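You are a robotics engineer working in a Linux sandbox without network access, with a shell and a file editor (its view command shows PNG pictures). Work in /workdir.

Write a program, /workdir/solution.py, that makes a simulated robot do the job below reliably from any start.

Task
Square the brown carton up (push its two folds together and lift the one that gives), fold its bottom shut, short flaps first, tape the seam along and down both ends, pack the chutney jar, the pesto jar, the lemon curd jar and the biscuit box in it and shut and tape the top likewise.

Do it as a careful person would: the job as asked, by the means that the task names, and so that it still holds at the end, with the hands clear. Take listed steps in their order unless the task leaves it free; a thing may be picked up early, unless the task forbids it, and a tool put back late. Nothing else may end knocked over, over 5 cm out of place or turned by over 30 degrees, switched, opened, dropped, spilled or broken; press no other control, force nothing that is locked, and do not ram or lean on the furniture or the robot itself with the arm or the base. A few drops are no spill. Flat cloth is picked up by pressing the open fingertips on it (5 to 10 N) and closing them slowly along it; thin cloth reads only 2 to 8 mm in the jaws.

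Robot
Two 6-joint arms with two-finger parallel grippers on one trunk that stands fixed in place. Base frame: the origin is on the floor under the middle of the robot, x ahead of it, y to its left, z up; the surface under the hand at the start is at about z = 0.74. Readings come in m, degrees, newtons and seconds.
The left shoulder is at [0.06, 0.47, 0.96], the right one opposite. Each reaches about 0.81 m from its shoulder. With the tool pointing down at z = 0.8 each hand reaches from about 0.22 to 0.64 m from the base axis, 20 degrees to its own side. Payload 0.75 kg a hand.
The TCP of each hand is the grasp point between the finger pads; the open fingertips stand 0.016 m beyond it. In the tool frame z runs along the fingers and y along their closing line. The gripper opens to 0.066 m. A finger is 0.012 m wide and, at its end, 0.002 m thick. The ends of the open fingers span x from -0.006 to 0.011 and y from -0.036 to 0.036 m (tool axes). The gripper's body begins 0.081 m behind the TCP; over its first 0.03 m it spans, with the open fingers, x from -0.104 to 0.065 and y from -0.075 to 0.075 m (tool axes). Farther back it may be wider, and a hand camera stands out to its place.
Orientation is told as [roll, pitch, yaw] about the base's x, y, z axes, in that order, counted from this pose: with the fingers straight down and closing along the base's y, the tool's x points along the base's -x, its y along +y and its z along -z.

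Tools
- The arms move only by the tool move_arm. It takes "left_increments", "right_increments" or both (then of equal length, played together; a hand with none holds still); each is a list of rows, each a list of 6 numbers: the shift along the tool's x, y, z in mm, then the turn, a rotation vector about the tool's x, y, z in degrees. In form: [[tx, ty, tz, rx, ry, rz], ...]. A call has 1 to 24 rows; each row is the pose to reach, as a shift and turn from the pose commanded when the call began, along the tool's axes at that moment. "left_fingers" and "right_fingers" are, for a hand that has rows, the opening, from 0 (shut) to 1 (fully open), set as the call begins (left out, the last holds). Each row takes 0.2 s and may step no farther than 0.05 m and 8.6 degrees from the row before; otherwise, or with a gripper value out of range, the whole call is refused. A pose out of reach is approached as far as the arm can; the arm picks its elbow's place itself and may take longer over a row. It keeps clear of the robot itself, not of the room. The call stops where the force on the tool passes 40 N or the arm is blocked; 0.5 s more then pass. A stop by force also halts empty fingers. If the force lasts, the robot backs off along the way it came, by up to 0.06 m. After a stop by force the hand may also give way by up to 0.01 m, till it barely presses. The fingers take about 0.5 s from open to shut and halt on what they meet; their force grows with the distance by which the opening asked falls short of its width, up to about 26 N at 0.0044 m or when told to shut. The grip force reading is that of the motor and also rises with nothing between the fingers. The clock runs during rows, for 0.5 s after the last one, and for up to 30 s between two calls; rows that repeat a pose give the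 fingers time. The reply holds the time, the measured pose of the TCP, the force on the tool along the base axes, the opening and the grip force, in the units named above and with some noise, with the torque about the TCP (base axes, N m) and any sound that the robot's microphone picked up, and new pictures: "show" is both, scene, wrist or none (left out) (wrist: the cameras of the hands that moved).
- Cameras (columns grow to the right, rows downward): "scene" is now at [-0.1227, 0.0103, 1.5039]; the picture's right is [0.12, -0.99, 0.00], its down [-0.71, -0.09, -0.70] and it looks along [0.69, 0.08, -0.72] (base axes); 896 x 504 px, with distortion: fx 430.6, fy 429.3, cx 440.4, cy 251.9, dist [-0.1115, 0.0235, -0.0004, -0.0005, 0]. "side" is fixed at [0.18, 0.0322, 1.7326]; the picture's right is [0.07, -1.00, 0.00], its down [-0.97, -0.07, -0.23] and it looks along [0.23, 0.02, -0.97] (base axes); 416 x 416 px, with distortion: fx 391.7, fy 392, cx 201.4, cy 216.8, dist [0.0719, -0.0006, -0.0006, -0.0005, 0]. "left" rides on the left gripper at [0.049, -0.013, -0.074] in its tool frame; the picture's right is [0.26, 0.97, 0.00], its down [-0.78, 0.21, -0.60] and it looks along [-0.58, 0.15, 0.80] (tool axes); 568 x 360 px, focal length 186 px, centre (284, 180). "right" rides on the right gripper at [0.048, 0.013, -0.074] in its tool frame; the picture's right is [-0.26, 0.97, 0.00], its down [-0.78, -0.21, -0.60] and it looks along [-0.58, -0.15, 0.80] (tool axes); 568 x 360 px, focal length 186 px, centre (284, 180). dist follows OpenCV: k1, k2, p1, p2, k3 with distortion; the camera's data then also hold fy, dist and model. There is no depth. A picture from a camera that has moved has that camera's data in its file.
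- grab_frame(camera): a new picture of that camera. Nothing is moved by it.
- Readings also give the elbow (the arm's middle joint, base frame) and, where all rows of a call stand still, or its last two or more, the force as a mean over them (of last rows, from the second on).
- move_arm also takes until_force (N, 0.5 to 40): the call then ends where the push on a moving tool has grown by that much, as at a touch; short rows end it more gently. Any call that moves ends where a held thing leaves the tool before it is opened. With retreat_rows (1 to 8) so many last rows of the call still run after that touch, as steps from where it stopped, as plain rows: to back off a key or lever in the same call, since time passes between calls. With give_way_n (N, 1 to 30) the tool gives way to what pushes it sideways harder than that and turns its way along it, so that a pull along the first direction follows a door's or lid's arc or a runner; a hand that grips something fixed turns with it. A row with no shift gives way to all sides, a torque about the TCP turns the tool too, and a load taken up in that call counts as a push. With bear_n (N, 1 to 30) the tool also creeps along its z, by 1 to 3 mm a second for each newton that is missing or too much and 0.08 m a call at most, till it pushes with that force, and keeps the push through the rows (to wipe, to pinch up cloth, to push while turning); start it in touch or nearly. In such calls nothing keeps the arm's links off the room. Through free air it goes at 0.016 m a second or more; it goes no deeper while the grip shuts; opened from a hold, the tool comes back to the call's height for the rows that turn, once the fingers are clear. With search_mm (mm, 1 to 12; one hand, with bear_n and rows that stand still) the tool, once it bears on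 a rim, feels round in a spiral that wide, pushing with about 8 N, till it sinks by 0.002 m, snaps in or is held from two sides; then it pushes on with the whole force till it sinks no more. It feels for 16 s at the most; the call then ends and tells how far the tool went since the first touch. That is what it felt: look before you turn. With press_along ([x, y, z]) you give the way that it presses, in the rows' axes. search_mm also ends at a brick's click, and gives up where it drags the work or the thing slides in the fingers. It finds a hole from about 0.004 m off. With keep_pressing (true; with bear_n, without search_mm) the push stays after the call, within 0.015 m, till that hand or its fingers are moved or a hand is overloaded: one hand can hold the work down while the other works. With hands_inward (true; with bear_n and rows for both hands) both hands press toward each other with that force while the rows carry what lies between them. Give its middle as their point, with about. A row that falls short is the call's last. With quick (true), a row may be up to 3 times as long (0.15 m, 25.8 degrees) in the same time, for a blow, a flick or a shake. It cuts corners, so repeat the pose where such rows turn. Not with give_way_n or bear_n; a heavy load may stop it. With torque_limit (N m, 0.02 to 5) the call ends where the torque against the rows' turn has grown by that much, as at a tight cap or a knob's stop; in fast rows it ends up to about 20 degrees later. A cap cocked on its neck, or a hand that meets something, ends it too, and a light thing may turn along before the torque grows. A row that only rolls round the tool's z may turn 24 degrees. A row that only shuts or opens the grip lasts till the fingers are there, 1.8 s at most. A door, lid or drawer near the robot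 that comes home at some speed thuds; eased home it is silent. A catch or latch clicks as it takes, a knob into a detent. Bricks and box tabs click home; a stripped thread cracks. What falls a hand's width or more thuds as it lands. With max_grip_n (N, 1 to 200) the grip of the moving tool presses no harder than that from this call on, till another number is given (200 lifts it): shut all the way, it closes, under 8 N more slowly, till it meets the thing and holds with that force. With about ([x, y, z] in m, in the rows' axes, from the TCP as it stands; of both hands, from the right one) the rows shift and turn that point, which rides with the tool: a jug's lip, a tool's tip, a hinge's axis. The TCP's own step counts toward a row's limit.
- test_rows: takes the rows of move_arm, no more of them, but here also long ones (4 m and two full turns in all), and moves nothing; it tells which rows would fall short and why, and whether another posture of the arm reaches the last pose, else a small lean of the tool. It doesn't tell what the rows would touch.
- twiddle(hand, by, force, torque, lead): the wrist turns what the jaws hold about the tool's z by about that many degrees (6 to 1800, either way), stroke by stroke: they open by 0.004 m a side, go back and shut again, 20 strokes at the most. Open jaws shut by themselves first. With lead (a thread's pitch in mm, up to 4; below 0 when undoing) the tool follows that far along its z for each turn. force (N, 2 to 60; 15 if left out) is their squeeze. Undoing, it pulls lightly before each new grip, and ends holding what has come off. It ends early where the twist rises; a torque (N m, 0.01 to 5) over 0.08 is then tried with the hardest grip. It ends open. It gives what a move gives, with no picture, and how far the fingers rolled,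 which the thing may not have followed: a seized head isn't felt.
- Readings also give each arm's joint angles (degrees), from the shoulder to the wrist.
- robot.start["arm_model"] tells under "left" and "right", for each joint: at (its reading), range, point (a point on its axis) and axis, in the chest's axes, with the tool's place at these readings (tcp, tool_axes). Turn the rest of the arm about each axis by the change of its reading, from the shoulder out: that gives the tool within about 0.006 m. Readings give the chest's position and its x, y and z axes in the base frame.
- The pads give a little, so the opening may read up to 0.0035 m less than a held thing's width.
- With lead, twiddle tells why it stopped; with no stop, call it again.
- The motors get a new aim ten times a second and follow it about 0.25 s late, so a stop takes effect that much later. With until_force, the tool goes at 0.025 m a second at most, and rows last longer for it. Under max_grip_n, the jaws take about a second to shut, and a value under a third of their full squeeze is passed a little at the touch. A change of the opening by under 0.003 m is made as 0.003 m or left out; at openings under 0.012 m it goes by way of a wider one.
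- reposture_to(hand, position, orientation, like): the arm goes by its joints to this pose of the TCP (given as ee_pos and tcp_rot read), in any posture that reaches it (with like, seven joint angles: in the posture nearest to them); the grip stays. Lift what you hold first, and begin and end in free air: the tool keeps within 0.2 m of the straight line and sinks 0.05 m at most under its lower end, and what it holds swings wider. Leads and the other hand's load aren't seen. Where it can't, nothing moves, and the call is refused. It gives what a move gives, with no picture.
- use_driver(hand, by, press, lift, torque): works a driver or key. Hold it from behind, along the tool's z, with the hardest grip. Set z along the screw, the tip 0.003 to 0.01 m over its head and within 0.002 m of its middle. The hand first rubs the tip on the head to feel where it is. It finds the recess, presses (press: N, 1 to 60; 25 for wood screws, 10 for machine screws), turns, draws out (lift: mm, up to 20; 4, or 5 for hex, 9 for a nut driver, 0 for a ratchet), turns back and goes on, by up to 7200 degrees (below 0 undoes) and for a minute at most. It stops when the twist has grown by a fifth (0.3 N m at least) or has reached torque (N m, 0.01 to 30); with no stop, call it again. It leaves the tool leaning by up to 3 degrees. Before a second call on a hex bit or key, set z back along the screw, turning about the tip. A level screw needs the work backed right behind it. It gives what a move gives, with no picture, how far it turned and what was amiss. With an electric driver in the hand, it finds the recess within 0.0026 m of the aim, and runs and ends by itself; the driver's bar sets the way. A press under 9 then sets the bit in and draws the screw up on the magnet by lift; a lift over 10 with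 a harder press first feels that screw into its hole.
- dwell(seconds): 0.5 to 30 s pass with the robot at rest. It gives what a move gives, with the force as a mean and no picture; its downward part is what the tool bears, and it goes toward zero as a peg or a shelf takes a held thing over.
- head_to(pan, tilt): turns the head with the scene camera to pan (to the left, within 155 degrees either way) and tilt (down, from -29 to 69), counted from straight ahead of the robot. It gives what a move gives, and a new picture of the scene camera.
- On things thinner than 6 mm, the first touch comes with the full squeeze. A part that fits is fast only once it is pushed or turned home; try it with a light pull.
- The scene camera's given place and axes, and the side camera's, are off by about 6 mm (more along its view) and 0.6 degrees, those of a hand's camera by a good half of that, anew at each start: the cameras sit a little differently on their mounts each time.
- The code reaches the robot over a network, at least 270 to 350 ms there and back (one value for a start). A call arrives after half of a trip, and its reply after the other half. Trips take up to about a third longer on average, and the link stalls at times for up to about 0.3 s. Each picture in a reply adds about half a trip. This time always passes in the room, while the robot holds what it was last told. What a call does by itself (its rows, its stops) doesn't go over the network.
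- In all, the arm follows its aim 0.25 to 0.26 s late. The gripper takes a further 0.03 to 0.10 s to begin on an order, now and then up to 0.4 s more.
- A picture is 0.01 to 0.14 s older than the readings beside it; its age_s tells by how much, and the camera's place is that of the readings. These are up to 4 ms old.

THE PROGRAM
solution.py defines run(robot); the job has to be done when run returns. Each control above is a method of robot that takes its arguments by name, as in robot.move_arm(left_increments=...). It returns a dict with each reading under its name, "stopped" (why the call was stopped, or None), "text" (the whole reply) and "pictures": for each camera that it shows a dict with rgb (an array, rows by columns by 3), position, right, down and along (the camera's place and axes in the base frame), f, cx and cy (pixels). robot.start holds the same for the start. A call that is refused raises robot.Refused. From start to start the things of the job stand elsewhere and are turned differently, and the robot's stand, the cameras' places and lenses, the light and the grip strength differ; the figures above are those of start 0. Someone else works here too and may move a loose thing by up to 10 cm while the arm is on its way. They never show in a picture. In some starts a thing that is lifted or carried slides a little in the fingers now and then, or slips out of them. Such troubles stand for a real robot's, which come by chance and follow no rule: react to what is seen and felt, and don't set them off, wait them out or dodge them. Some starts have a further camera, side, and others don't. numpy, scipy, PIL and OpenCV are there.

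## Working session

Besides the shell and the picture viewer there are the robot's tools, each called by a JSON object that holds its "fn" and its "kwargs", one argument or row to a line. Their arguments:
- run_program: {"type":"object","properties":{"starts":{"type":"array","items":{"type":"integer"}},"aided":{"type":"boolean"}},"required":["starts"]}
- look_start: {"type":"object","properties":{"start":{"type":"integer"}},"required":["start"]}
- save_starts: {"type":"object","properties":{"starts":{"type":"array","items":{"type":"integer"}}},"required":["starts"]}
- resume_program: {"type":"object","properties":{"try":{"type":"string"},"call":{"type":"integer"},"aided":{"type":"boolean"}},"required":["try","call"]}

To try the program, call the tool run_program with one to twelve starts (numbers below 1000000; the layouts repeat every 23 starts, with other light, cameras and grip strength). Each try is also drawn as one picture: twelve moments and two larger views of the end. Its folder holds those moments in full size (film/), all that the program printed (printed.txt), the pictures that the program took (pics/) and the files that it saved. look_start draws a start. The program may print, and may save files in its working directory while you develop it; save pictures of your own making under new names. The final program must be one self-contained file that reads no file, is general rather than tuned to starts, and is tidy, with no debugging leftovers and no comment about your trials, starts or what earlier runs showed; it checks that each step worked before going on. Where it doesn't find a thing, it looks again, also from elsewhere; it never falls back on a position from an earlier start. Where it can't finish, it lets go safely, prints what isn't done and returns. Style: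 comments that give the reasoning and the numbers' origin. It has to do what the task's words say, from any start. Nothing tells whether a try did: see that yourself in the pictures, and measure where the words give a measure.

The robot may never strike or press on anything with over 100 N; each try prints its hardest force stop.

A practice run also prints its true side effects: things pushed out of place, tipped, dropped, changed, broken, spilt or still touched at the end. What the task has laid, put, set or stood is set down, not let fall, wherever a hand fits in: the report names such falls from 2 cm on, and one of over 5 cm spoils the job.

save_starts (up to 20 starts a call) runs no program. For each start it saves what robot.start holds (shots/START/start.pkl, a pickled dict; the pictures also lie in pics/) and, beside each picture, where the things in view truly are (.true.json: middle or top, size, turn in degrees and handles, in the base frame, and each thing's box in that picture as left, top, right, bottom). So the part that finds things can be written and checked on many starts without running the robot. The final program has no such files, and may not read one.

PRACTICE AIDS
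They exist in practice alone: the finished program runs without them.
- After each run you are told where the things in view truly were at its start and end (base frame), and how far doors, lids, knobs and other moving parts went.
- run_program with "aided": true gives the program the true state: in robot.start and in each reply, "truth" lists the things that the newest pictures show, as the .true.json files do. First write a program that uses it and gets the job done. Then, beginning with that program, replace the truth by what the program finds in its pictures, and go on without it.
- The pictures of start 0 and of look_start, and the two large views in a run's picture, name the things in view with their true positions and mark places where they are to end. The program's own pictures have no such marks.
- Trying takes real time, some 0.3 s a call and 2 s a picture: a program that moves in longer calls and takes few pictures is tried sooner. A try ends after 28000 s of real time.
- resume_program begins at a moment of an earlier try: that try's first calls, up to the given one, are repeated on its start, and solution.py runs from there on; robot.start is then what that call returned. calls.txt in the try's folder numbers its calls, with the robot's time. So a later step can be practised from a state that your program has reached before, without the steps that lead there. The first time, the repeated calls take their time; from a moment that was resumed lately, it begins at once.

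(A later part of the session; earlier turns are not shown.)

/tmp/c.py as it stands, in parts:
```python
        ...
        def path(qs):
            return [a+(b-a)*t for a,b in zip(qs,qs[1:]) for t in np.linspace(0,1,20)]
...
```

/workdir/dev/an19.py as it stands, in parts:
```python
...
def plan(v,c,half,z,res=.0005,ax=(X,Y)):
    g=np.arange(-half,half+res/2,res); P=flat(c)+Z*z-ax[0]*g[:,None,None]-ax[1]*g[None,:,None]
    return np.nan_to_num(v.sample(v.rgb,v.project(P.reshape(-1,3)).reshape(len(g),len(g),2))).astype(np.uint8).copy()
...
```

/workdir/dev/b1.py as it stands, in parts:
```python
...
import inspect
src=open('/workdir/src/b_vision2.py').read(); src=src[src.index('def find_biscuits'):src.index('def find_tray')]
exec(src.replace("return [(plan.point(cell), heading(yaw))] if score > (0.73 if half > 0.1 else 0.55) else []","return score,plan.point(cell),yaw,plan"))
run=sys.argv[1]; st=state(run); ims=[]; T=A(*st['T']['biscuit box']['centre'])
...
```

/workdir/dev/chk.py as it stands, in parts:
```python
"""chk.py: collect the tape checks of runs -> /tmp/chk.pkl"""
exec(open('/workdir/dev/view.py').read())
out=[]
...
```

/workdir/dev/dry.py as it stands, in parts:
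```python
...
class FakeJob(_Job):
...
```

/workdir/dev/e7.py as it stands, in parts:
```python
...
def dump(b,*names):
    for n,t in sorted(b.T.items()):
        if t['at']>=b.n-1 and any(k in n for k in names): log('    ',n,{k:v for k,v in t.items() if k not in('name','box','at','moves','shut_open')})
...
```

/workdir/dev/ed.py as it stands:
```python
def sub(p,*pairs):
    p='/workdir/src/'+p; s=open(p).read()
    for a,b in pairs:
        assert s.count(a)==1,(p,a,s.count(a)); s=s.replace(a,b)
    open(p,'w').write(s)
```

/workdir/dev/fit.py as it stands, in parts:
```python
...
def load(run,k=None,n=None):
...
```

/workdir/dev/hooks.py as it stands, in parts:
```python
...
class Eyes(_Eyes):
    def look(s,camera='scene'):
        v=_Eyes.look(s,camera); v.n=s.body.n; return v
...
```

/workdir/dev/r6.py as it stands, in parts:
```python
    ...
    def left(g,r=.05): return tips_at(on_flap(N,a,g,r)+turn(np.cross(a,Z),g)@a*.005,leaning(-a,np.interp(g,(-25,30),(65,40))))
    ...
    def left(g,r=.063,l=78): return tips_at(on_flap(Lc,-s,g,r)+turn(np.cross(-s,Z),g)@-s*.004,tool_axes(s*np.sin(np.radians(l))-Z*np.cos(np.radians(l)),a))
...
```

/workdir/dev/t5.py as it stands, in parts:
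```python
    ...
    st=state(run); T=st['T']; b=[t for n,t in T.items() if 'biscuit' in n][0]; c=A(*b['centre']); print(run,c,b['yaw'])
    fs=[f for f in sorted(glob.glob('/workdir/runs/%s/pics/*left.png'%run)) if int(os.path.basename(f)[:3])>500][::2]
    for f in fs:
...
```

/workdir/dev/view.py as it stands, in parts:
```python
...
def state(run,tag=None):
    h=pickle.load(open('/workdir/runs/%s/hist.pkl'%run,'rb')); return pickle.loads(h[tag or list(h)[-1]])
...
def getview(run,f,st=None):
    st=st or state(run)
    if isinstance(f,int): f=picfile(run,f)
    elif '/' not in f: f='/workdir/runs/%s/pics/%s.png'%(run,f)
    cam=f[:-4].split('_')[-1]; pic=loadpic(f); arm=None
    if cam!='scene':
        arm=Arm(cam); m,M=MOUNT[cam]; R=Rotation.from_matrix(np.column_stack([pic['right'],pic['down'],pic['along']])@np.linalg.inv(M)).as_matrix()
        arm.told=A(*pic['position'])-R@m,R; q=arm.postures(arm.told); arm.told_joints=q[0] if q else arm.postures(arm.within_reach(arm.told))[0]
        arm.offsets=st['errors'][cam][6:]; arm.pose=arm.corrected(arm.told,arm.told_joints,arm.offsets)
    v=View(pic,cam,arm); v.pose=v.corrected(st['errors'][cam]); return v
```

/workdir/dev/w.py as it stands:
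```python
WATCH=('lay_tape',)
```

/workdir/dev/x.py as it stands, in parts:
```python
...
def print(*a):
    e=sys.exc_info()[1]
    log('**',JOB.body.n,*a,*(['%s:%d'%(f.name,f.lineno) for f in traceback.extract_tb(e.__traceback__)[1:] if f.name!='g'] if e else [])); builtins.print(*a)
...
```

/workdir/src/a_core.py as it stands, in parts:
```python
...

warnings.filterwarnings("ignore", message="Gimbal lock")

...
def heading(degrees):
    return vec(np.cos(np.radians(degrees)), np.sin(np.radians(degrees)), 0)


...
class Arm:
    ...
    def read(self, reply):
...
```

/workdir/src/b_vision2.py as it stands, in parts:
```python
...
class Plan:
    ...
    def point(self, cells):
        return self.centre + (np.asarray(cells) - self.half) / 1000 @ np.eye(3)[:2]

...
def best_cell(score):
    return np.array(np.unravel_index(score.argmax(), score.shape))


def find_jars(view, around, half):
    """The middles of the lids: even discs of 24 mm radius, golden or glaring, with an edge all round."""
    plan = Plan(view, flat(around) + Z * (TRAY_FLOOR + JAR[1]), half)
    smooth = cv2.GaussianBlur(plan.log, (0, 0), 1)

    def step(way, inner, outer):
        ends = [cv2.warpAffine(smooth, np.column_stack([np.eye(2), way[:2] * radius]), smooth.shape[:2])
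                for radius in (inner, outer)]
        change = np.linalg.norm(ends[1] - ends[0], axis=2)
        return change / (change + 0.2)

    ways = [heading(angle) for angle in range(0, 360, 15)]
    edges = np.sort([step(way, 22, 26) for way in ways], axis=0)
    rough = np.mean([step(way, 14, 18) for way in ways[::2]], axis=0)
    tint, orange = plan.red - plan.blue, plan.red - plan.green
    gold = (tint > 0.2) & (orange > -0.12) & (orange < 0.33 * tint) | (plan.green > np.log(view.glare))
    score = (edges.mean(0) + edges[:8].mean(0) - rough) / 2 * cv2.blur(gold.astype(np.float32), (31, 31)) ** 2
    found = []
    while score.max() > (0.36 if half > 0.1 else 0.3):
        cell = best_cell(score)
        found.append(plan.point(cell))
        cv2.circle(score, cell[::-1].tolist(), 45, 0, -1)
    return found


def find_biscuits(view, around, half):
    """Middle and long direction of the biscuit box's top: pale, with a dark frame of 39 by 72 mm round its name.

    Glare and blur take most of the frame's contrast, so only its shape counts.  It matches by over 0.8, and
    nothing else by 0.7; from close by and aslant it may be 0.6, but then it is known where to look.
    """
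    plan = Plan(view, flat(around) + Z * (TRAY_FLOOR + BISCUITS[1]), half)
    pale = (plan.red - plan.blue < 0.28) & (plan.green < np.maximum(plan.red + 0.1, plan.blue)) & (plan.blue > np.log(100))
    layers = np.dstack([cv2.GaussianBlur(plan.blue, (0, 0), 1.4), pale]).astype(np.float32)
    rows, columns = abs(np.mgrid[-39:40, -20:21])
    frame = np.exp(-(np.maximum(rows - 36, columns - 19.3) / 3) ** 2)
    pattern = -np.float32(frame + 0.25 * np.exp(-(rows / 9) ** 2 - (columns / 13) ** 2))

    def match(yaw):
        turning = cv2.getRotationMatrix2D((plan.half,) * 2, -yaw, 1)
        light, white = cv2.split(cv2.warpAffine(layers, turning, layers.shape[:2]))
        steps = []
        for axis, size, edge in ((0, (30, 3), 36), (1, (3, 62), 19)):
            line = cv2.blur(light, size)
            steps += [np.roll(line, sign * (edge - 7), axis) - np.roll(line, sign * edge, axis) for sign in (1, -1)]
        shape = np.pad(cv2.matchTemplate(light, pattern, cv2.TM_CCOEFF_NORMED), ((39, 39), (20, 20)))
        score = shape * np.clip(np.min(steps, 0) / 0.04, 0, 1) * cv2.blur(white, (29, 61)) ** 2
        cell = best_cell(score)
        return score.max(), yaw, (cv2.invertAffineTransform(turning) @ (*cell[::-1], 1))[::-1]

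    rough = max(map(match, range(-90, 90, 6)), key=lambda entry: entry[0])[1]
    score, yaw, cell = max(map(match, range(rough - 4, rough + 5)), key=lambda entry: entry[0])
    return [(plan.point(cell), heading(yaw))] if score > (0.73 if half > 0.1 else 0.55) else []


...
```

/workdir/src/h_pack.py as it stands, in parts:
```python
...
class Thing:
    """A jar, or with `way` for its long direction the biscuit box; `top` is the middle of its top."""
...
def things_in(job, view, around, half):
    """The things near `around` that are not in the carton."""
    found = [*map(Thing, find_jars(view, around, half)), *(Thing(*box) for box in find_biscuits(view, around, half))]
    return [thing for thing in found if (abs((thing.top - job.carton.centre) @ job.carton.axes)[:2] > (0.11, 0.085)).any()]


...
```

View /workdir/v/z.png

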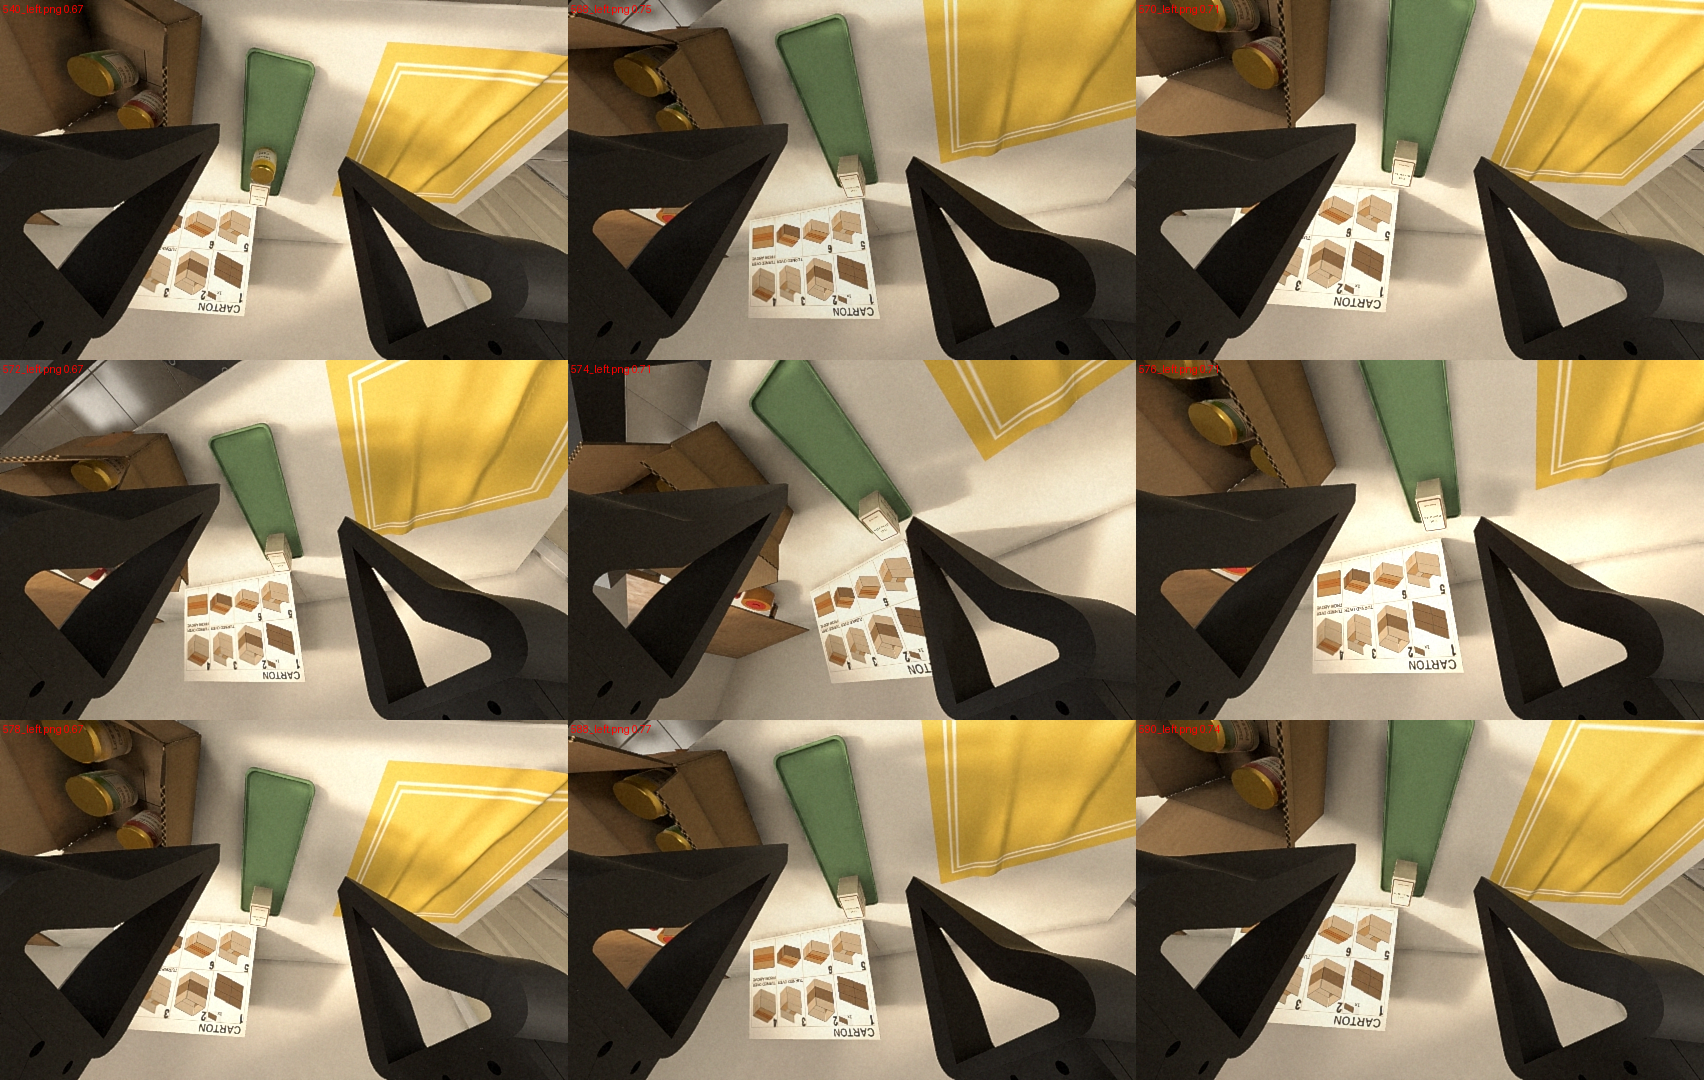

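```bash
cd /workdir; cat > /tmp/bis.py <<'E'
exec(open('/workdir/dev/view.py').read())
src=open('/workdir/src/b_vision2.py').read().replace('return [(plan.point(cell), heading(yaw))] if score > (0.73 if half > 0.1 else 0.55) else []','return score,plan.point(cell),yaw')
src=src.replace("        cell = best_cell(score)\n        return score.max(), yaw","        if MASK is not None: cv2.circle(score,[int(x) for x in turning@(*((MASK-plan.centre)[:2]*1000+plan.half)[::-1],1)],45,0,-1)\n        cell = best_cell(score)\n        return score.max(), yaw")
exec(src); out=[]
for d in sorted(glob.glob('/workdir/runs/1[2-4][0-9]_start*'))[int(sys.argv[1])::2]:
    run=os.path.basename(d)
    if int(run[:3])<124: continue
    try: st=state(run); cal=True
    except Exception: st=dict(errors={c:np.zeros(12) for c in('scene','left','right')}); cal=False
    j=FakeJob(int(run.split('start')[1])%23); true=[t for t in j.things if not t.jar]; mid=j.tray.mean(0)
    if not true: continue
    fs=[f for f in sorted(glob.glob(d+'/pics/*left.png'),key=lambda f:int(os.path.basename(f).split('_')[0])) if int(os.path.basename(f).split('_')[0])>300]
    for f in [f for f in fs if 1.06<json.load(open(f[:-4]+'.json'))['position'][2]<1.1][:12]:
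        v=getview(run,f,st); MASK=None; sc,pt,yaw=find_biscuits(v,mid,.27); ok=np.linalg.norm((pt-true[0].top)[:2])<.04; s2=None
        if ok: MASK=pt; s2=find_biscuits(v,mid,.27)
        out.append((run,os.path.basename(f),cal,ok,sc,pt,s2))
pickle.dump(out,open('/tmp/bis%s.pkl'%sys.argv[1],'wb'))
E
export OMP_NUM_THREADS=1 OPENBLAS_NUM_THREADS=1; (timeout 560 python3 /tmp/bis.py 0 & timeout 560 python3 /tmp/bis.py 1; wait) 2>&1 | tail -5; python3 - <<'E'
import pickle,numpy as np,collections
O=sum((pickle.load(open('/tmp/bis%d.pkl'%i,'rb')) for i in(0,1)),[]); print(len(O))
T=collections.defaultdict(list)
for r in O:
    if r[3]: T[r[0]].append(r[4])
print('true, lowest runs',[(k[:3]+k[9:],np.round(sorted(v)[::-1][:2],2).tolist()) for k,v in sorted(T.items(),key=lambda kv:sorted(kv[1])[::-1][min(1,len(kv[1])-1)])[:10]])
F=[(r[4],r[5],r) if not r[3] else (r[6][0],r[6][1],r) for r in O]
print('false hist',np.histogram([f[0] for f in F],np.arange(.3,.95,.05))[0])
for f in sorted(F,key=lambda f:f[2][0]):
    if f[0]>.55: print(f[2][0],f[2][1],'%.2f'%f[0],np.round(f[1][:2],3),'second' if f[2][3] else 'best')
E
```

```text
573
true, lowest runs [('138250', [0.8999999761581421, 0.75]), ('140267', [0.7599999904632568, 0.7599999904632568]), ('124127', [0.8999999761581421, 0.7599999904632568]), ('137231', [0.7900000214576721, 0.7799999713897705]), ('136162', [0.8700000047683716, 0.7799999713897705]), ('127136', [0.9100000262260437, 0.7900000214576721]), ('140277', [0.800000011920929, 0.7900000214576721]), ('140273', [0.8299999833106995, 0.800000011920929]), ('137238', [0.8199999928474426, 0.8100000023841858]), ('12778', [0.8299999833106995, 0.8199999928474426])]
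false hist [  0   0  27  38 131 246  60  35  14   3   3  15]
124_start115 464_left.png 0.56 [0.654 0.104] second
124_start115 466_left.png 0.59 [0.432 0.15 ] second
124_start115 493_left.png 0.56 [0.654 0.105] best
124_start115 522_left.png 0.58 [0.654 0.105] best
124_start115 553_left.png 0.68 [0.659 0.03 ] best
124_start115 578_left.png 0.58 [0.654 0.105] best
124_start118 512_left.png 0.66 [ 0.217 -0.021] second
124_start118 514_left.png 0.60 [ 0.492 -0.015] second
124_start118 541_left.png 0.66 [ 0.216 -0.02 ] best
124_start118 543_left.png 0.82 [ 0.339 -0.025] best
124_start118 570_left.png 0.67 [ 0.216 -0.022] best
124_start118 572_left.png 0.82 [ 0.338 -0.024] best
124_start118 599_left.png 0.67 [ 0.217 -0.021] best
124_start118 601_left.png 0.83 [ 0.338 -0.024] best
124_start123 575_left.png 0.56 [0.308 0.162] second
124_start123 604_left.png 0.55 [0.309 0.162] second
124_start123 635_left.png 0.55 [0.309 0.162] second
124_start124 500_left.png 0.58 [0.329 0.123] second
124_start124 540_left.png 0.58 [0.329 0.123] second
124_start124 568_left.png 0.58 [0.327 0.126] second
124_start124 598_left.png 0.58 [0.328 0.124] second
124_start124 629_left.png 0.59 [0.327 0.126] second
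124_start128 479_left.png 0.61 [0.242 0.033] second
124_start128 507_left.png 0.58 [0.242 0.033] best
124_start128 537_left.png 0.55 [0.243 0.034] best
124_start128 567_left.png 0.56 [0.389 0.108] best
124_start128 569_left.png 0.55 [ 0.475 -0.005] best
124_start129 505_left.png 0.72 [0.236 0.012] second
124_start129 507_left.png 0.62 [0.667 0.078] second
124_start129 534_left.png 0.71 [0.236 0.012] second
124_start129 536_left.png 0.60 [0.667 0.078] second
124_start129 565_left.png 0.72 [0.236 0.01 ] second
124_start129 567_left.png 0.59 [0.667 0.078] second
124_start129 596_left.png 0.69 [0.237 0.011] second
124_start129 598_left.png 0.62 [0.668 0.079] second
124_start130 495_left.png 0.61 [0.356 0.15 ] second
124_start130 497_left.png 0.57 [0.414 0.088] second
124_start130 524_left.png 0.60 [0.356 0.147] second
124_start130 554_left.png 0.60 [0.356 0.147] second
124_start130 585_left.png 0.60 [0.354 0.15 ] second
124_start132 480_left.png 0.57 [0.289 0.142] second
124_start132 482_left.png 0.60 [0.671 0.093] second
124_start132 508_left.png 0.58 [0.29  0.142] second
124_start132 510_left.png 0.60 [0.671 0.091] second
124_start132 538_left.png 0.58 [0.29  0.141] second
124_start132 540_left.png 0.57 [0.467 0.003] second
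124_start132 568_left.png 0.57 [0.289 0.141] second
124_start132 570_left.png 0.61 [0.67  0.092] second
124_start133 510_left.png 0.58 [0.723 0.046] second
124_start133 537_left.png 0.59 [0.725 0.059] best
124_start133 539_left.png 0.62 [0.725 0.049] best
124_start133 567_left.png 0.56 [0.726 0.059] best
124_start133 569_left.png 0.57 [0.721 0.045] best
124_start133 600_left.png 0.61 [0.723 0.049] best
124_start134 549_left.png 0.59 [0.317 0.136] second
124_start134 551_left.png 0.59 [0.604 0.028] second
124_start134 578_left.png 0.57 [0.315 0.138] best
124_start134 580_left.png 0.59 [0.603 0.027] best
124_start134 607_left.png 0.57 [0.313 0.139] best
124_start134 609_left.png 0.59 [0.607 0.026] best
124_start134 638_left.png 0.57 [0.315 0.136] best
124_start134 640_left.png 0.58 [0.607 0.025] best
127_start119 497_left.png 0.67 [0.204 0.055] second
127_start119 503_left.png 0.58 [0.218 0.057] second
127_start119 530_left.png 0.66 [0.204 0.053] best
127_start119 560_left.png 0.67 [0.205 0.054] best
127_start119 590_left.png 0.65 [0.206 0.055] best
127_start122 929_left.png 0.58 [0.39  0.122] second
127_start122 987_left.png 0.55 [0.39  0.117] second
127_start124 505_left.png 0.59 [0.327 0.125] second
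127_start124 533_left.png 0.59 [0.326 0.125] second
127_start124 563_left.png 0.58 [0.328 0.123] second
127_start124 594_left.png 0.59 [0.327 0.124] second
127_start135 563_left.png 0.60 [0.677 0.061] second
127_start135 565_left.png 0.59 [0.678 0.035] second
127_start135 592_left.png 0.58 [0.674 0.043] best
127_start135 594_left.png 0.59 [0.677 0.034] best
127_start135 617_left.png 0.57 [0.676 0.043] best
127_start135 619_left.png 0.60 [0.676 0.034] best
127_start135 646_left.png 0.58 [0.677 0.044] best
127_start135 648_left.png 0.59 [0.675 0.034] best
127_start135 676_left.png 0.57 [0.676 0.043] best
127_start135 678_left.png 0.59 [0.675 0.032] best
127_start136 469_left.png 0.59 [0.227 0.054] second
127_start136 471_left.png 0.62 [0.332 0.127] second
127_start136 498_left.png 0.59 [0.661 0.065] best
127_start136 528_left.png 0.61 [0.23  0.055] best
127_start136 530_left.png 0.58 [0.333 0.129] best
127_start136 559_left.png 0.61 [0.231 0.055] best
127_start138 822_left.png 0.58 [0.434 0.148] second
127_start138 910_left.png 0.57 [0.433 0.148] best
127_start156 525_left.png 0.57 [0.727 0.062] second
127_start156 527_left.png 0.58 [0.484 0.038] second
127_start156 554_left.png 0.57 [0.726 0.063] best
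127_start156 556_left.png 0.58 [0.485 0.039] best
127_start156 584_left.png 0.57 [0.727 0.061] best
127_start156 586_left.png 0.64 [0.726 0.051] best
127_start156 615_left.png 0.57 [0.728 0.062] best
127_start156 617_left.png 0.58 [0.484 0.039] best
127_start31 532_left.png 0.56 [0.399 0.114] second
127_start31 561_left.png 0.57 [ 0.657 -0.021] second
127_start31 592_left.png 0.58 [ 0.658 -0.021] second
127_start31 623_left.png 0.58 [0.403 0.116] second
127_start57 575_left.png 0.57 [0.619 0.025] second
127_start57 577_left.png 0.63 [0.272 0.09 ] second
127_start57 604_left.png 0.58 [0.623 0.028] best
127_start57 606_left.png 0.86 [ 0.343 -0.037] best
127_start57 633_left.png 0.58 [0.62  0.025] best
127_start57 635_left.png 0.86 [ 0.343 -0.037] best
127_start57 661_left.png 0.58 [0.621 0.026] best
127_start57 663_left.png 0.85 [ 0.343 -0.037] best
127_start78 497_left.png 0.60 [0.324 0.119] second
127_start78 525_left.png 0.57 [0.323 0.121] second
127_start78 555_left.png 0.57 [0.323 0.122] second
127_start78 586_left.png 0.59 [0.324 0.12 ] second
127_start78 604_left.png 0.89 [0.586 0.137] best
127_start78 606_left.png 0.87 [0.587 0.136] best
127_start78 644_left.png 0.88 [0.502 0.115] best
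127_start78 646_left.png 0.88 [0.502 0.114] best
135_start135 536_left.png 0.56 [0.677 0.043] second
135_start135 538_left.png 0.58 [0.676 0.033] second
135_start135 565_left.png 0.59 [0.38  0.095] best
135_start135 567_left.png 0.58 [0.677 0.034] best
135_start135 593_left.png 0.60 [0.677 0.061] best
135_start135 595_left.png 0.59 [0.678 0.034] best
135_start135 624_left.png 0.59 [0.381 0.095] best
135_start135 626_left.png 0.59 [0.677 0.034] best
135_start154 504_left.png 0.60 [0.343 0.143] second
135_start154 506_left.png 0.63 [0.694 0.096] second
135_start154 534_left.png 0.63 [0.692 0.091] best
135_start154 559_left.png 0.57 [0.343 0.143] best
135_start154 561_left.png 0.63 [0.691 0.091] best
135_start154 591_left.png 0.63 [0.692 0.092] best
135_start157 663_left.png 0.57 [0.315 0.137] second
135_start157 665_left.png 0.61 [0.676 0.025] second
135_start157 692_left.png 0.56 [0.672 0.031] best
135_start157 694_left.png 0.61 [0.676 0.025] best
135_start157 721_left.png 0.58 [0.677 0.037] best
135_start157 723_left.png 0.58 [0.677 0.028] best
135_start157 751_left.png 0.58 [0.674 0.034] best
135_start157 753_left.png 0.56 [0.674 0.023] best
135_start160 588_left.png 0.58 [0.69  0.036] second
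135_start160 590_left.png 0.59 [0.688 0.025] second
135_start160 617_left.png 0.58 [0.691 0.037] second
135_start160 619_left.png 0.59 [0.69  0.026] second
135_start160 648_left.png 0.56 [0.691 0.036] second
135_start160 650_left.png 0.59 [0.69  0.026] second
135_start160 679_left.png 0.58 [0.691 0.037] second
135_start160 681_left.png 0.59 [0.688 0.025] second
135_start161 528_left.png 0.66 [0.47  0.052] second
135_start161 530_left.png 0.58 [0.434 0.149] second
135_start161 557_left.png 0.64 [0.469 0.054] best
135_start161 587_left.png 0.64 [0.469 0.055] best
135_start161 617_left.png 0.67 [0.473 0.047] best
135_start162 505_left.png 0.56 [0.409 0.155] second
135_start162 509_left.png 0.56 [0.679 0.042] second
135_start162 536_left.png 0.56 [0.686 0.04 ] second
135_start162 540_left.png 0.59 [ 0.678 -0.032] second
135_start162 569_left.png 0.57 [0.687 0.039] second
135_start162 599_left.png 0.55 [0.409 0.154] second
135_start162 617_left.png 0.55 [0.409 0.157] second
135_start163 590_left.png 0.60 [0.419 0.107] second
135_start163 619_left.png 0.59 [0.424 0.111] second
135_start163 648_left.png 0.60 [0.426 0.112] second
135_start163 677_left.png 0.58 [0.426 0.111] second
135_start164 504_left.png 0.61 [0.4   0.035] second
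135_start164 532_left.png 0.87 [ 0.336 -0.024] best
135_start164 561_left.png 0.87 [ 0.336 -0.023] best
135_start164 591_left.png 0.86 [ 0.336 -0.023] best
135_start165 493_left.png 0.67 [0.204 0.058] second
135_start165 522_left.png 0.67 [0.204 0.056] best
135_start165 524_left.png 0.77 [ 0.326 -0.02 ] best
135_start165 551_left.png 0.67 [0.205 0.058] best
135_start165 553_left.png 0.78 [ 0.326 -0.02 ] best
135_start165 581_left.png 0.67 [0.205 0.058] best
135_start165 583_left.png 0.76 [ 0.327 -0.02 ] best
135_start166 522_left.png 0.59 [0.6   0.097] second
135_start166 549_left.png 0.58 [0.601 0.098] best
135_start166 578_left.png 0.56 [0.598 0.096] best
135_start31 478_left.png 0.57 [0.402 0.116] second
135_start31 507_left.png 0.57 [0.402 0.116] second
135_start31 538_left.png 0.59 [0.402 0.117] second
135_start31 569_left.png 0.59 [ 0.657 -0.021] second
135_start78 527_left.png 0.58 [0.326 0.12 ] second
135_start78 554_left.png 0.58 [0.326 0.12 ] second
135_start78 615_left.png 0.58 [0.324 0.122] second
136_start162 643_left.png 0.56 [0.686 0.039] second
137_start230 439_left.png 0.64 [0.684 0.017] second
137_start230 441_left.png 0.56 [0.432 0.141] second
137_start230 468_left.png 0.73 [0.682 0.021] best
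137_start230 498_left.png 0.60 [0.679 0.018] best
137_start230 528_left.png 0.65 [0.681 0.018] best
137_start231 521_left.png 0.56 [0.398 0.148] second
137_start231 549_left.png 0.56 [0.397 0.149] second
137_start231 579_left.png 0.56 [0.678 0.044] second
137_start231 609_left.png 0.55 [0.399 0.149] second
137_start233 436_left.png 0.65 [0.225 0.008] second
137_start233 481_left.png 0.67 [0.23  0.007] best
137_start233 483_left.png 0.90 [ 0.342 -0.009] best
137_start233 511_left.png 0.66 [0.229 0.008] best
137_start233 513_left.png 0.90 [ 0.342 -0.009] best
137_start233 540_left.png 0.65 [0.229 0.01 ] best
137_start233 542_left.png 0.89 [ 0.342 -0.009] best
137_start234 471_left.png 0.73 [0.217 0.054] second
137_start234 499_left.png 0.73 [0.218 0.052] best
137_start234 501_left.png 0.71 [ 0.334 -0.025] best
137_start234 529_left.png 0.73 [0.217 0.053] best
137_start234 531_left.png 0.70 [ 0.334 -0.025] best
137_start234 559_left.png 0.73 [0.218 0.056] best
137_start234 561_left.png 0.67 [ 0.334 -0.025] best
137_start234 584_left.png 0.73 [0.218 0.054] best
137_start234 586_left.png 0.74 [ 0.336 -0.024] best
137_start236 442_left.png 0.61 [0.729 0.005] second
137_start236 470_left.png 0.61 [0.73  0.004] second
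137_start236 500_left.png 0.59 [0.363 0.135] second
137_start236 530_left.png 0.57 [ 0.73  -0.013] second
137_start237 476_left.png 0.59 [ 0.626 -0.048] second
137_start237 533_left.png 0.55 [0.43  0.231] second
137_start238 464_left.png 0.55 [0.389 0.128] second
137_start238 495_left.png 0.57 [0.616 0.001] second
137_start238 526_left.png 0.56 [0.388 0.127] second
137_start239 478_left.png 0.61 [0.334 0.118] second
137_start239 507_left.png 0.59 [0.334 0.118] second
137_start239 537_left.png 0.59 [0.335 0.117] second
137_start239 568_left.png 0.59 [0.334 0.118] second
137_start240 527_left.png 0.58 [ 0.673 -0.064] second
137_start241 443_left.png 0.55 [0.625 0.056] second
137_start241 473_left.png 0.56 [0.626 0.056] best
137_start241 475_left.png 0.87 [ 0.346 -0.035] best
137_start241 505_left.png 0.87 [ 0.346 -0.035] best
137_start241 533_left.png 0.57 [0.625 0.057] best
137_start241 535_left.png 0.86 [ 0.346 -0.035] best
138_start242 440_left.png 0.66 [0.239 0.037] second
138_start242 469_left.png 0.65 [0.238 0.036] best
138_start242 494_left.png 0.56 [0.33  0.286] best
138_start242 522_left.png 0.56 [0.239 0.036] best
138_start242 553_left.png 0.55 [0.329 0.286] best
138_start244 447_left.png 0.60 [0.283 0.153] second
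138_start244 449_left.png 0.61 [0.667 0.085] second
138_start244 475_left.png 0.56 [0.654 0.093] second
138_start244 506_left.png 0.59 [0.283 0.153] second
138_start244 508_left.png 0.61 [0.669 0.088] second
138_start244 537_left.png 0.59 [0.283 0.153] second
138_start244 539_left.png 0.59 [0.669 0.088] second
138_start245 486_left.png 0.62 [0.354 0.117] second
138_start245 515_left.png 0.60 [0.353 0.119] second
138_start245 546_left.png 0.60 [0.354 0.119] second
138_start245 574_left.png 0.60 [0.353 0.121] second
138_start246 458_left.png 0.56 [0.361 0.151] second
138_start246 460_left.png 0.65 [0.728 0.092] second
138_start246 487_left.png 0.55 [0.361 0.152] best
138_start246 489_left.png 0.65 [0.73  0.097] best
138_start246 517_left.png 0.60 [0.359 0.152] best
138_start246 519_left.png 0.67 [0.729 0.093] best
138_start246 547_left.png 0.58 [0.36  0.151] best
138_start246 549_left.png 0.69 [0.728 0.093] best
138_start247 465_left.png 0.58 [0.289 0.154] second
138_start247 467_left.png 0.60 [0.658 0.101] second
138_start247 494_left.png 0.57 [0.285 0.154] second
138_start247 496_left.png 0.60 [0.659 0.103] second
138_start247 525_left.png 0.58 [0.289 0.154] second
138_start247 527_left.png 0.59 [0.658 0.102] second
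138_start247 556_left.png 0.59 [0.289 0.154] second
138_start247 558_left.png 0.58 [0.66  0.104] second
138_start249 488_left.png 0.60 [0.324 0.134] second
138_start249 490_left.png 0.57 [0.376 0.098] second
138_start249 517_left.png 0.57 [0.679 0.029] best
138_start249 519_left.png 0.55 [0.68  0.037] best
138_start249 543_left.png 0.59 [0.324 0.134] best
138_start249 572_left.png 0.57 [0.32  0.139] best
138_start249 574_left.png 0.55 [0.375 0.1  ] best
138_start249 603_left.png 0.59 [0.326 0.135] best
138_start250 476_left.png 0.56 [0.689 0.035] second
138_start250 478_left.png 0.58 [0.694 0.023] second
138_start250 505_left.png 0.55 [0.692 0.036] best
138_start250 507_left.png 0.57 [0.695 0.024] best
138_start250 535_left.png 0.56 [0.69  0.036] best
138_start250 537_left.png 0.56 [0.695 0.024] best
138_start250 566_left.png 0.57 [0.69  0.036] best
138_start250 568_left.png 0.57 [0.694 0.023] best
138_start251 440_left.png 0.57 [0.272 0.176] second
138_start251 442_left.png 0.60 [0.661 0.055] second
138_start251 465_left.png 0.56 [0.645 0.067] best
138_start251 498_left.png 0.58 [0.648 0.07 ] best
138_start251 529_left.png 0.58 [0.648 0.07 ] best
138_start251 531_left.png 0.56 [0.659 0.054] best
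138_start252 515_left.png 0.55 [0.337 0.128] second
138_start252 517_left.png 0.56 [0.687 0.023] second
138_start252 544_left.png 0.56 [0.689 0.038] second
138_start252 546_left.png 0.58 [0.688 0.024] second
138_start252 574_left.png 0.57 [0.418 0.086] second
138_start252 576_left.png 0.60 [0.69  0.026] second
138_start252 603_left.png 0.59 [0.689 0.04 ] second
138_start252 605_left.png 0.59 [0.689 0.024] second
138_start253 497_left.png 0.62 [0.679 0.018] second
138_start253 499_left.png 0.60 [0.393 0.301] second
138_start253 525_left.png 0.59 [0.399 0.318] best
138_start253 527_left.png 0.59 [0.392 0.302] best
138_start253 555_left.png 0.64 [0.676 0.024] best
138_start253 557_left.png 0.58 [0.393 0.302] best
138_start253 585_left.png 0.57 [0.683 0.014] best
138_start253 587_left.png 0.60 [0.393 0.301] best
140_start266 444_left.png 0.70 [0.247 0.02 ] second
140_start266 446_left.png 0.57 [0.482 0.004] second
140_start266 473_left.png 0.70 [0.247 0.021] best
140_start266 475_left.png 0.56 [0.482 0.004] best
140_start266 503_left.png 0.68 [0.248 0.02 ] best
140_start266 505_left.png 0.56 [0.482 0.003] best
140_start266 533_left.png 0.66 [0.249 0.019] best
140_start266 535_left.png 0.56 [0.482 0.004] best
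140_start267 464_left.png 0.58 [0.281 0.158] second
140_start267 466_left.png 0.61 [0.456 0.029] second
140_start267 492_left.png 0.59 [0.278 0.153] second
140_start267 494_left.png 0.61 [0.35  0.286] second
140_start267 496_left.png 0.56 [0.638 0.117] second
140_start267 500_left.png 0.57 [0.641 0.183] second
140_start267 502_left.png 0.59 [ 0.626 -0.045] second
140_start267 530_left.png 0.59 [0.65  0.111] second
140_start267 532_left.png 0.61 [0.349 0.286] second
140_start267 534_left.png 0.60 [0.639 0.115] second
140_start268 514_left.png 0.60 [0.354 0.129] second
140_start268 543_left.png 0.59 [0.354 0.127] second
140_start268 574_left.png 0.60 [0.355 0.126] second
140_start268 605_left.png 0.59 [0.355 0.126] second
140_start269 461_left.png 0.55 [0.356 0.143] second
140_start269 463_left.png 0.66 [0.724 0.091] second
140_start269 490_left.png 0.58 [0.355 0.144] best
140_start269 492_left.png 0.70 [0.726 0.093] best
140_start269 520_left.png 0.56 [0.355 0.143] best
140_start269 522_left.png 0.69 [0.728 0.097] best
140_start269 551_left.png 0.58 [0.353 0.144] best
140_start269 553_left.png 0.66 [0.725 0.093] best
140_start270 445_left.png 0.60 [0.658 0.107] second
140_start270 447_left.png 0.62 [0.667 0.098] second
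140_start270 473_left.png 0.62 [0.245 0.064] second
140_start270 475_left.png 0.62 [0.667 0.097] second
140_start270 503_left.png 0.61 [0.245 0.066] second
140_start270 505_left.png 0.59 [0.584 0.044] second
140_start270 534_left.png 0.59 [0.243 0.062] second
140_start270 536_left.png 0.63 [0.667 0.098] second
140_start271 503_left.png 0.58 [0.723 0.06 ] second
140_start271 505_left.png 0.59 [0.489 0.042] second
140_start271 531_left.png 0.56 [0.72  0.059] best
140_start271 533_left.png 0.58 [0.489 0.041] best
140_start271 561_left.png 0.57 [0.72 0.06] best
140_start271 563_left.png 0.58 [0.49  0.041] best
140_start271 592_left.png 0.56 [0.72  0.059] best
140_start271 594_left.png 0.58 [0.491 0.041] best
140_start272 501_left.png 0.62 [0.329 0.137] second
140_start272 530_left.png 0.59 [0.324 0.139] best
140_start272 559_left.png 0.59 [0.324 0.139] best
140_start272 589_left.png 0.60 [0.325 0.138] best
140_start272 591_left.png 0.56 [0.685 0.039] best
140_start273 488_left.png 0.55 [0.701 0.029] second
140_start273 517_left.png 0.57 [0.706 0.028] best
140_start273 547_left.png 0.59 [0.704 0.028] best
140_start273 577_left.png 0.58 [0.705 0.03 ] best
140_start273 579_left.png 0.55 [0.706 0.02 ] best
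140_start274 442_left.png 0.60 [0.659 0.062] second
140_start274 444_left.png 0.61 [0.33  0.143] second
140_start274 471_left.png 0.59 [0.659 0.062] best
140_start274 501_left.png 0.60 [0.659 0.061] best
140_start275 462_left.png 0.63 [0.331 0.124] second
140_start275 491_left.png 0.61 [0.33  0.126] second
140_start275 493_left.png 0.58 [0.694 0.019] second
140_start275 522_left.png 0.61 [0.33  0.126] second
140_start275 524_left.png 0.55 [ 0.513 -0.046] second
140_start275 553_left.png 0.61 [0.331 0.125] second
140_start276 452_left.png 0.67 [0.682 0.033] second
140_start276 454_left.png 0.58 [0.433 0.144] second
140_start276 481_left.png 0.71 [0.688 0.028] best
140_start276 511_left.png 0.67 [0.682 0.033] best
140_start276 542_left.png 0.67 [0.69  0.028] best
140_start276 544_left.png 0.56 [0.434 0.145] best
140_start277 476_left.png 0.55 [0.68  0.045] second
140_start277 507_left.png 0.56 [0.682 0.046] second
140_start277 538_left.png 0.57 [0.682 0.046] second
```

```bash
cd /workdir; python3 - <<'E'
exec(open('/workdir/dev/ed.py').read())
sub('b_vision2.py',('''    Glare and blur take most of the frame's contrast, so only its shape counts.  It matches by over 0.8, and
    nothing else by 0.7; from close by and aslant it may be 0.6, but then it is known where to look.
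''','''    Glare and blur take most of the frame's contrast, so only its shape counts.  It matches by over 0.8, in full sun
    by 0.65, and better than anything else; from close by and aslant it may be 0.6, but then it is known where to look.
'''),('(0.73 if half > 0.1 else 0.55)','(0.62 if half > 0.1 else 0.55)'))
sub('h_pack.py',('''    found = [*map(Thing, find_jars(view, around, half)), *(Thing(*box) for box in find_biscuits(view, around, half))]
''','''    found = [Thing(lid) for lid in find_jars(view, around, half)]
    if all(thing.jar for thing in job.packed):  # with the box gone, the best match would be some other pale patch
        found += [Thing(*box) for box in find_biscuits(view, around, half)]
'''))
sub('a_core.py',('message="Gimbal lock"','message="Gimbal lock|All-NaN slice"'))
E
cat TU; ./mk.sh dev/x.py dev/w.py
```

```text
#!/bin/bash
# TU run : per pass, top part of the tape trace
python3 - "$@" <<'P'
import sys,re,glob
for d in sorted(glob.glob('/workdir/runs/%s*/'%sys.argv[1])):
    L=open(d+'trace.txt').read().split('\n'); rows=[]; last=-99
    heard={int(m[1]):m[2] for m in re.finditer(r'\[(\d+)\] heard: ([^\n]*)',open(d+'log.txt').read())}
    for i,l in enumerate(L[:-1]):
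        m=re.search(r'roller\((.*?)\) read\((.*?)\) goal\((.*?)\) phi (\S+)',L[i+1])
        if m and l[:1].isdigit() and ' r(' in l:
            n=int(l.split()[0]); T,R,G=([int(x) for x in m[k].split()] for k in(1,2,3))
            if n-last>30: rows.append([])
            r=l[l.index(' r('):]; F=re.search(r'F\((.*?)\)',r)[1].split()
            h=heard.get(n,'').replace('rip','r').replace('snap','S').replace(', ','')
            last=n; rows[-1].append((n,T,R,G,int(F[2]),h,m[4],re.search(r'u\((.*?)\)',L[i+1])[1]))
    for r in rows:
        o=d.split('/')[-2][9:]+' #%d '%r[0][0]
        k=[i for i,x in enumerate(r) if abs(x[3][0]+5)<4]
        if not k: continue
        k=k[0]
        o+='wall '+''.join(x[5] or '-' for x in r[:k] if -116<x[3][0]<-108)+' over '+''.join(x[5] for x in r[:k] if x[3][0]>-100)
        for x in r[k-1:k+1]: o+=' | a%d s%d z%d R%d G%d F%d p%s %s'%(*x[1],x[2][2],x[3][2],x[4],x[6],x[5])
        o+=' u '+r[k][7]+' | '+' '.join('%d,%d:%s'%(x[1][0],x[1][2],x[5]) for x in r[k+1:] if x[5])
        print(o)
P
```

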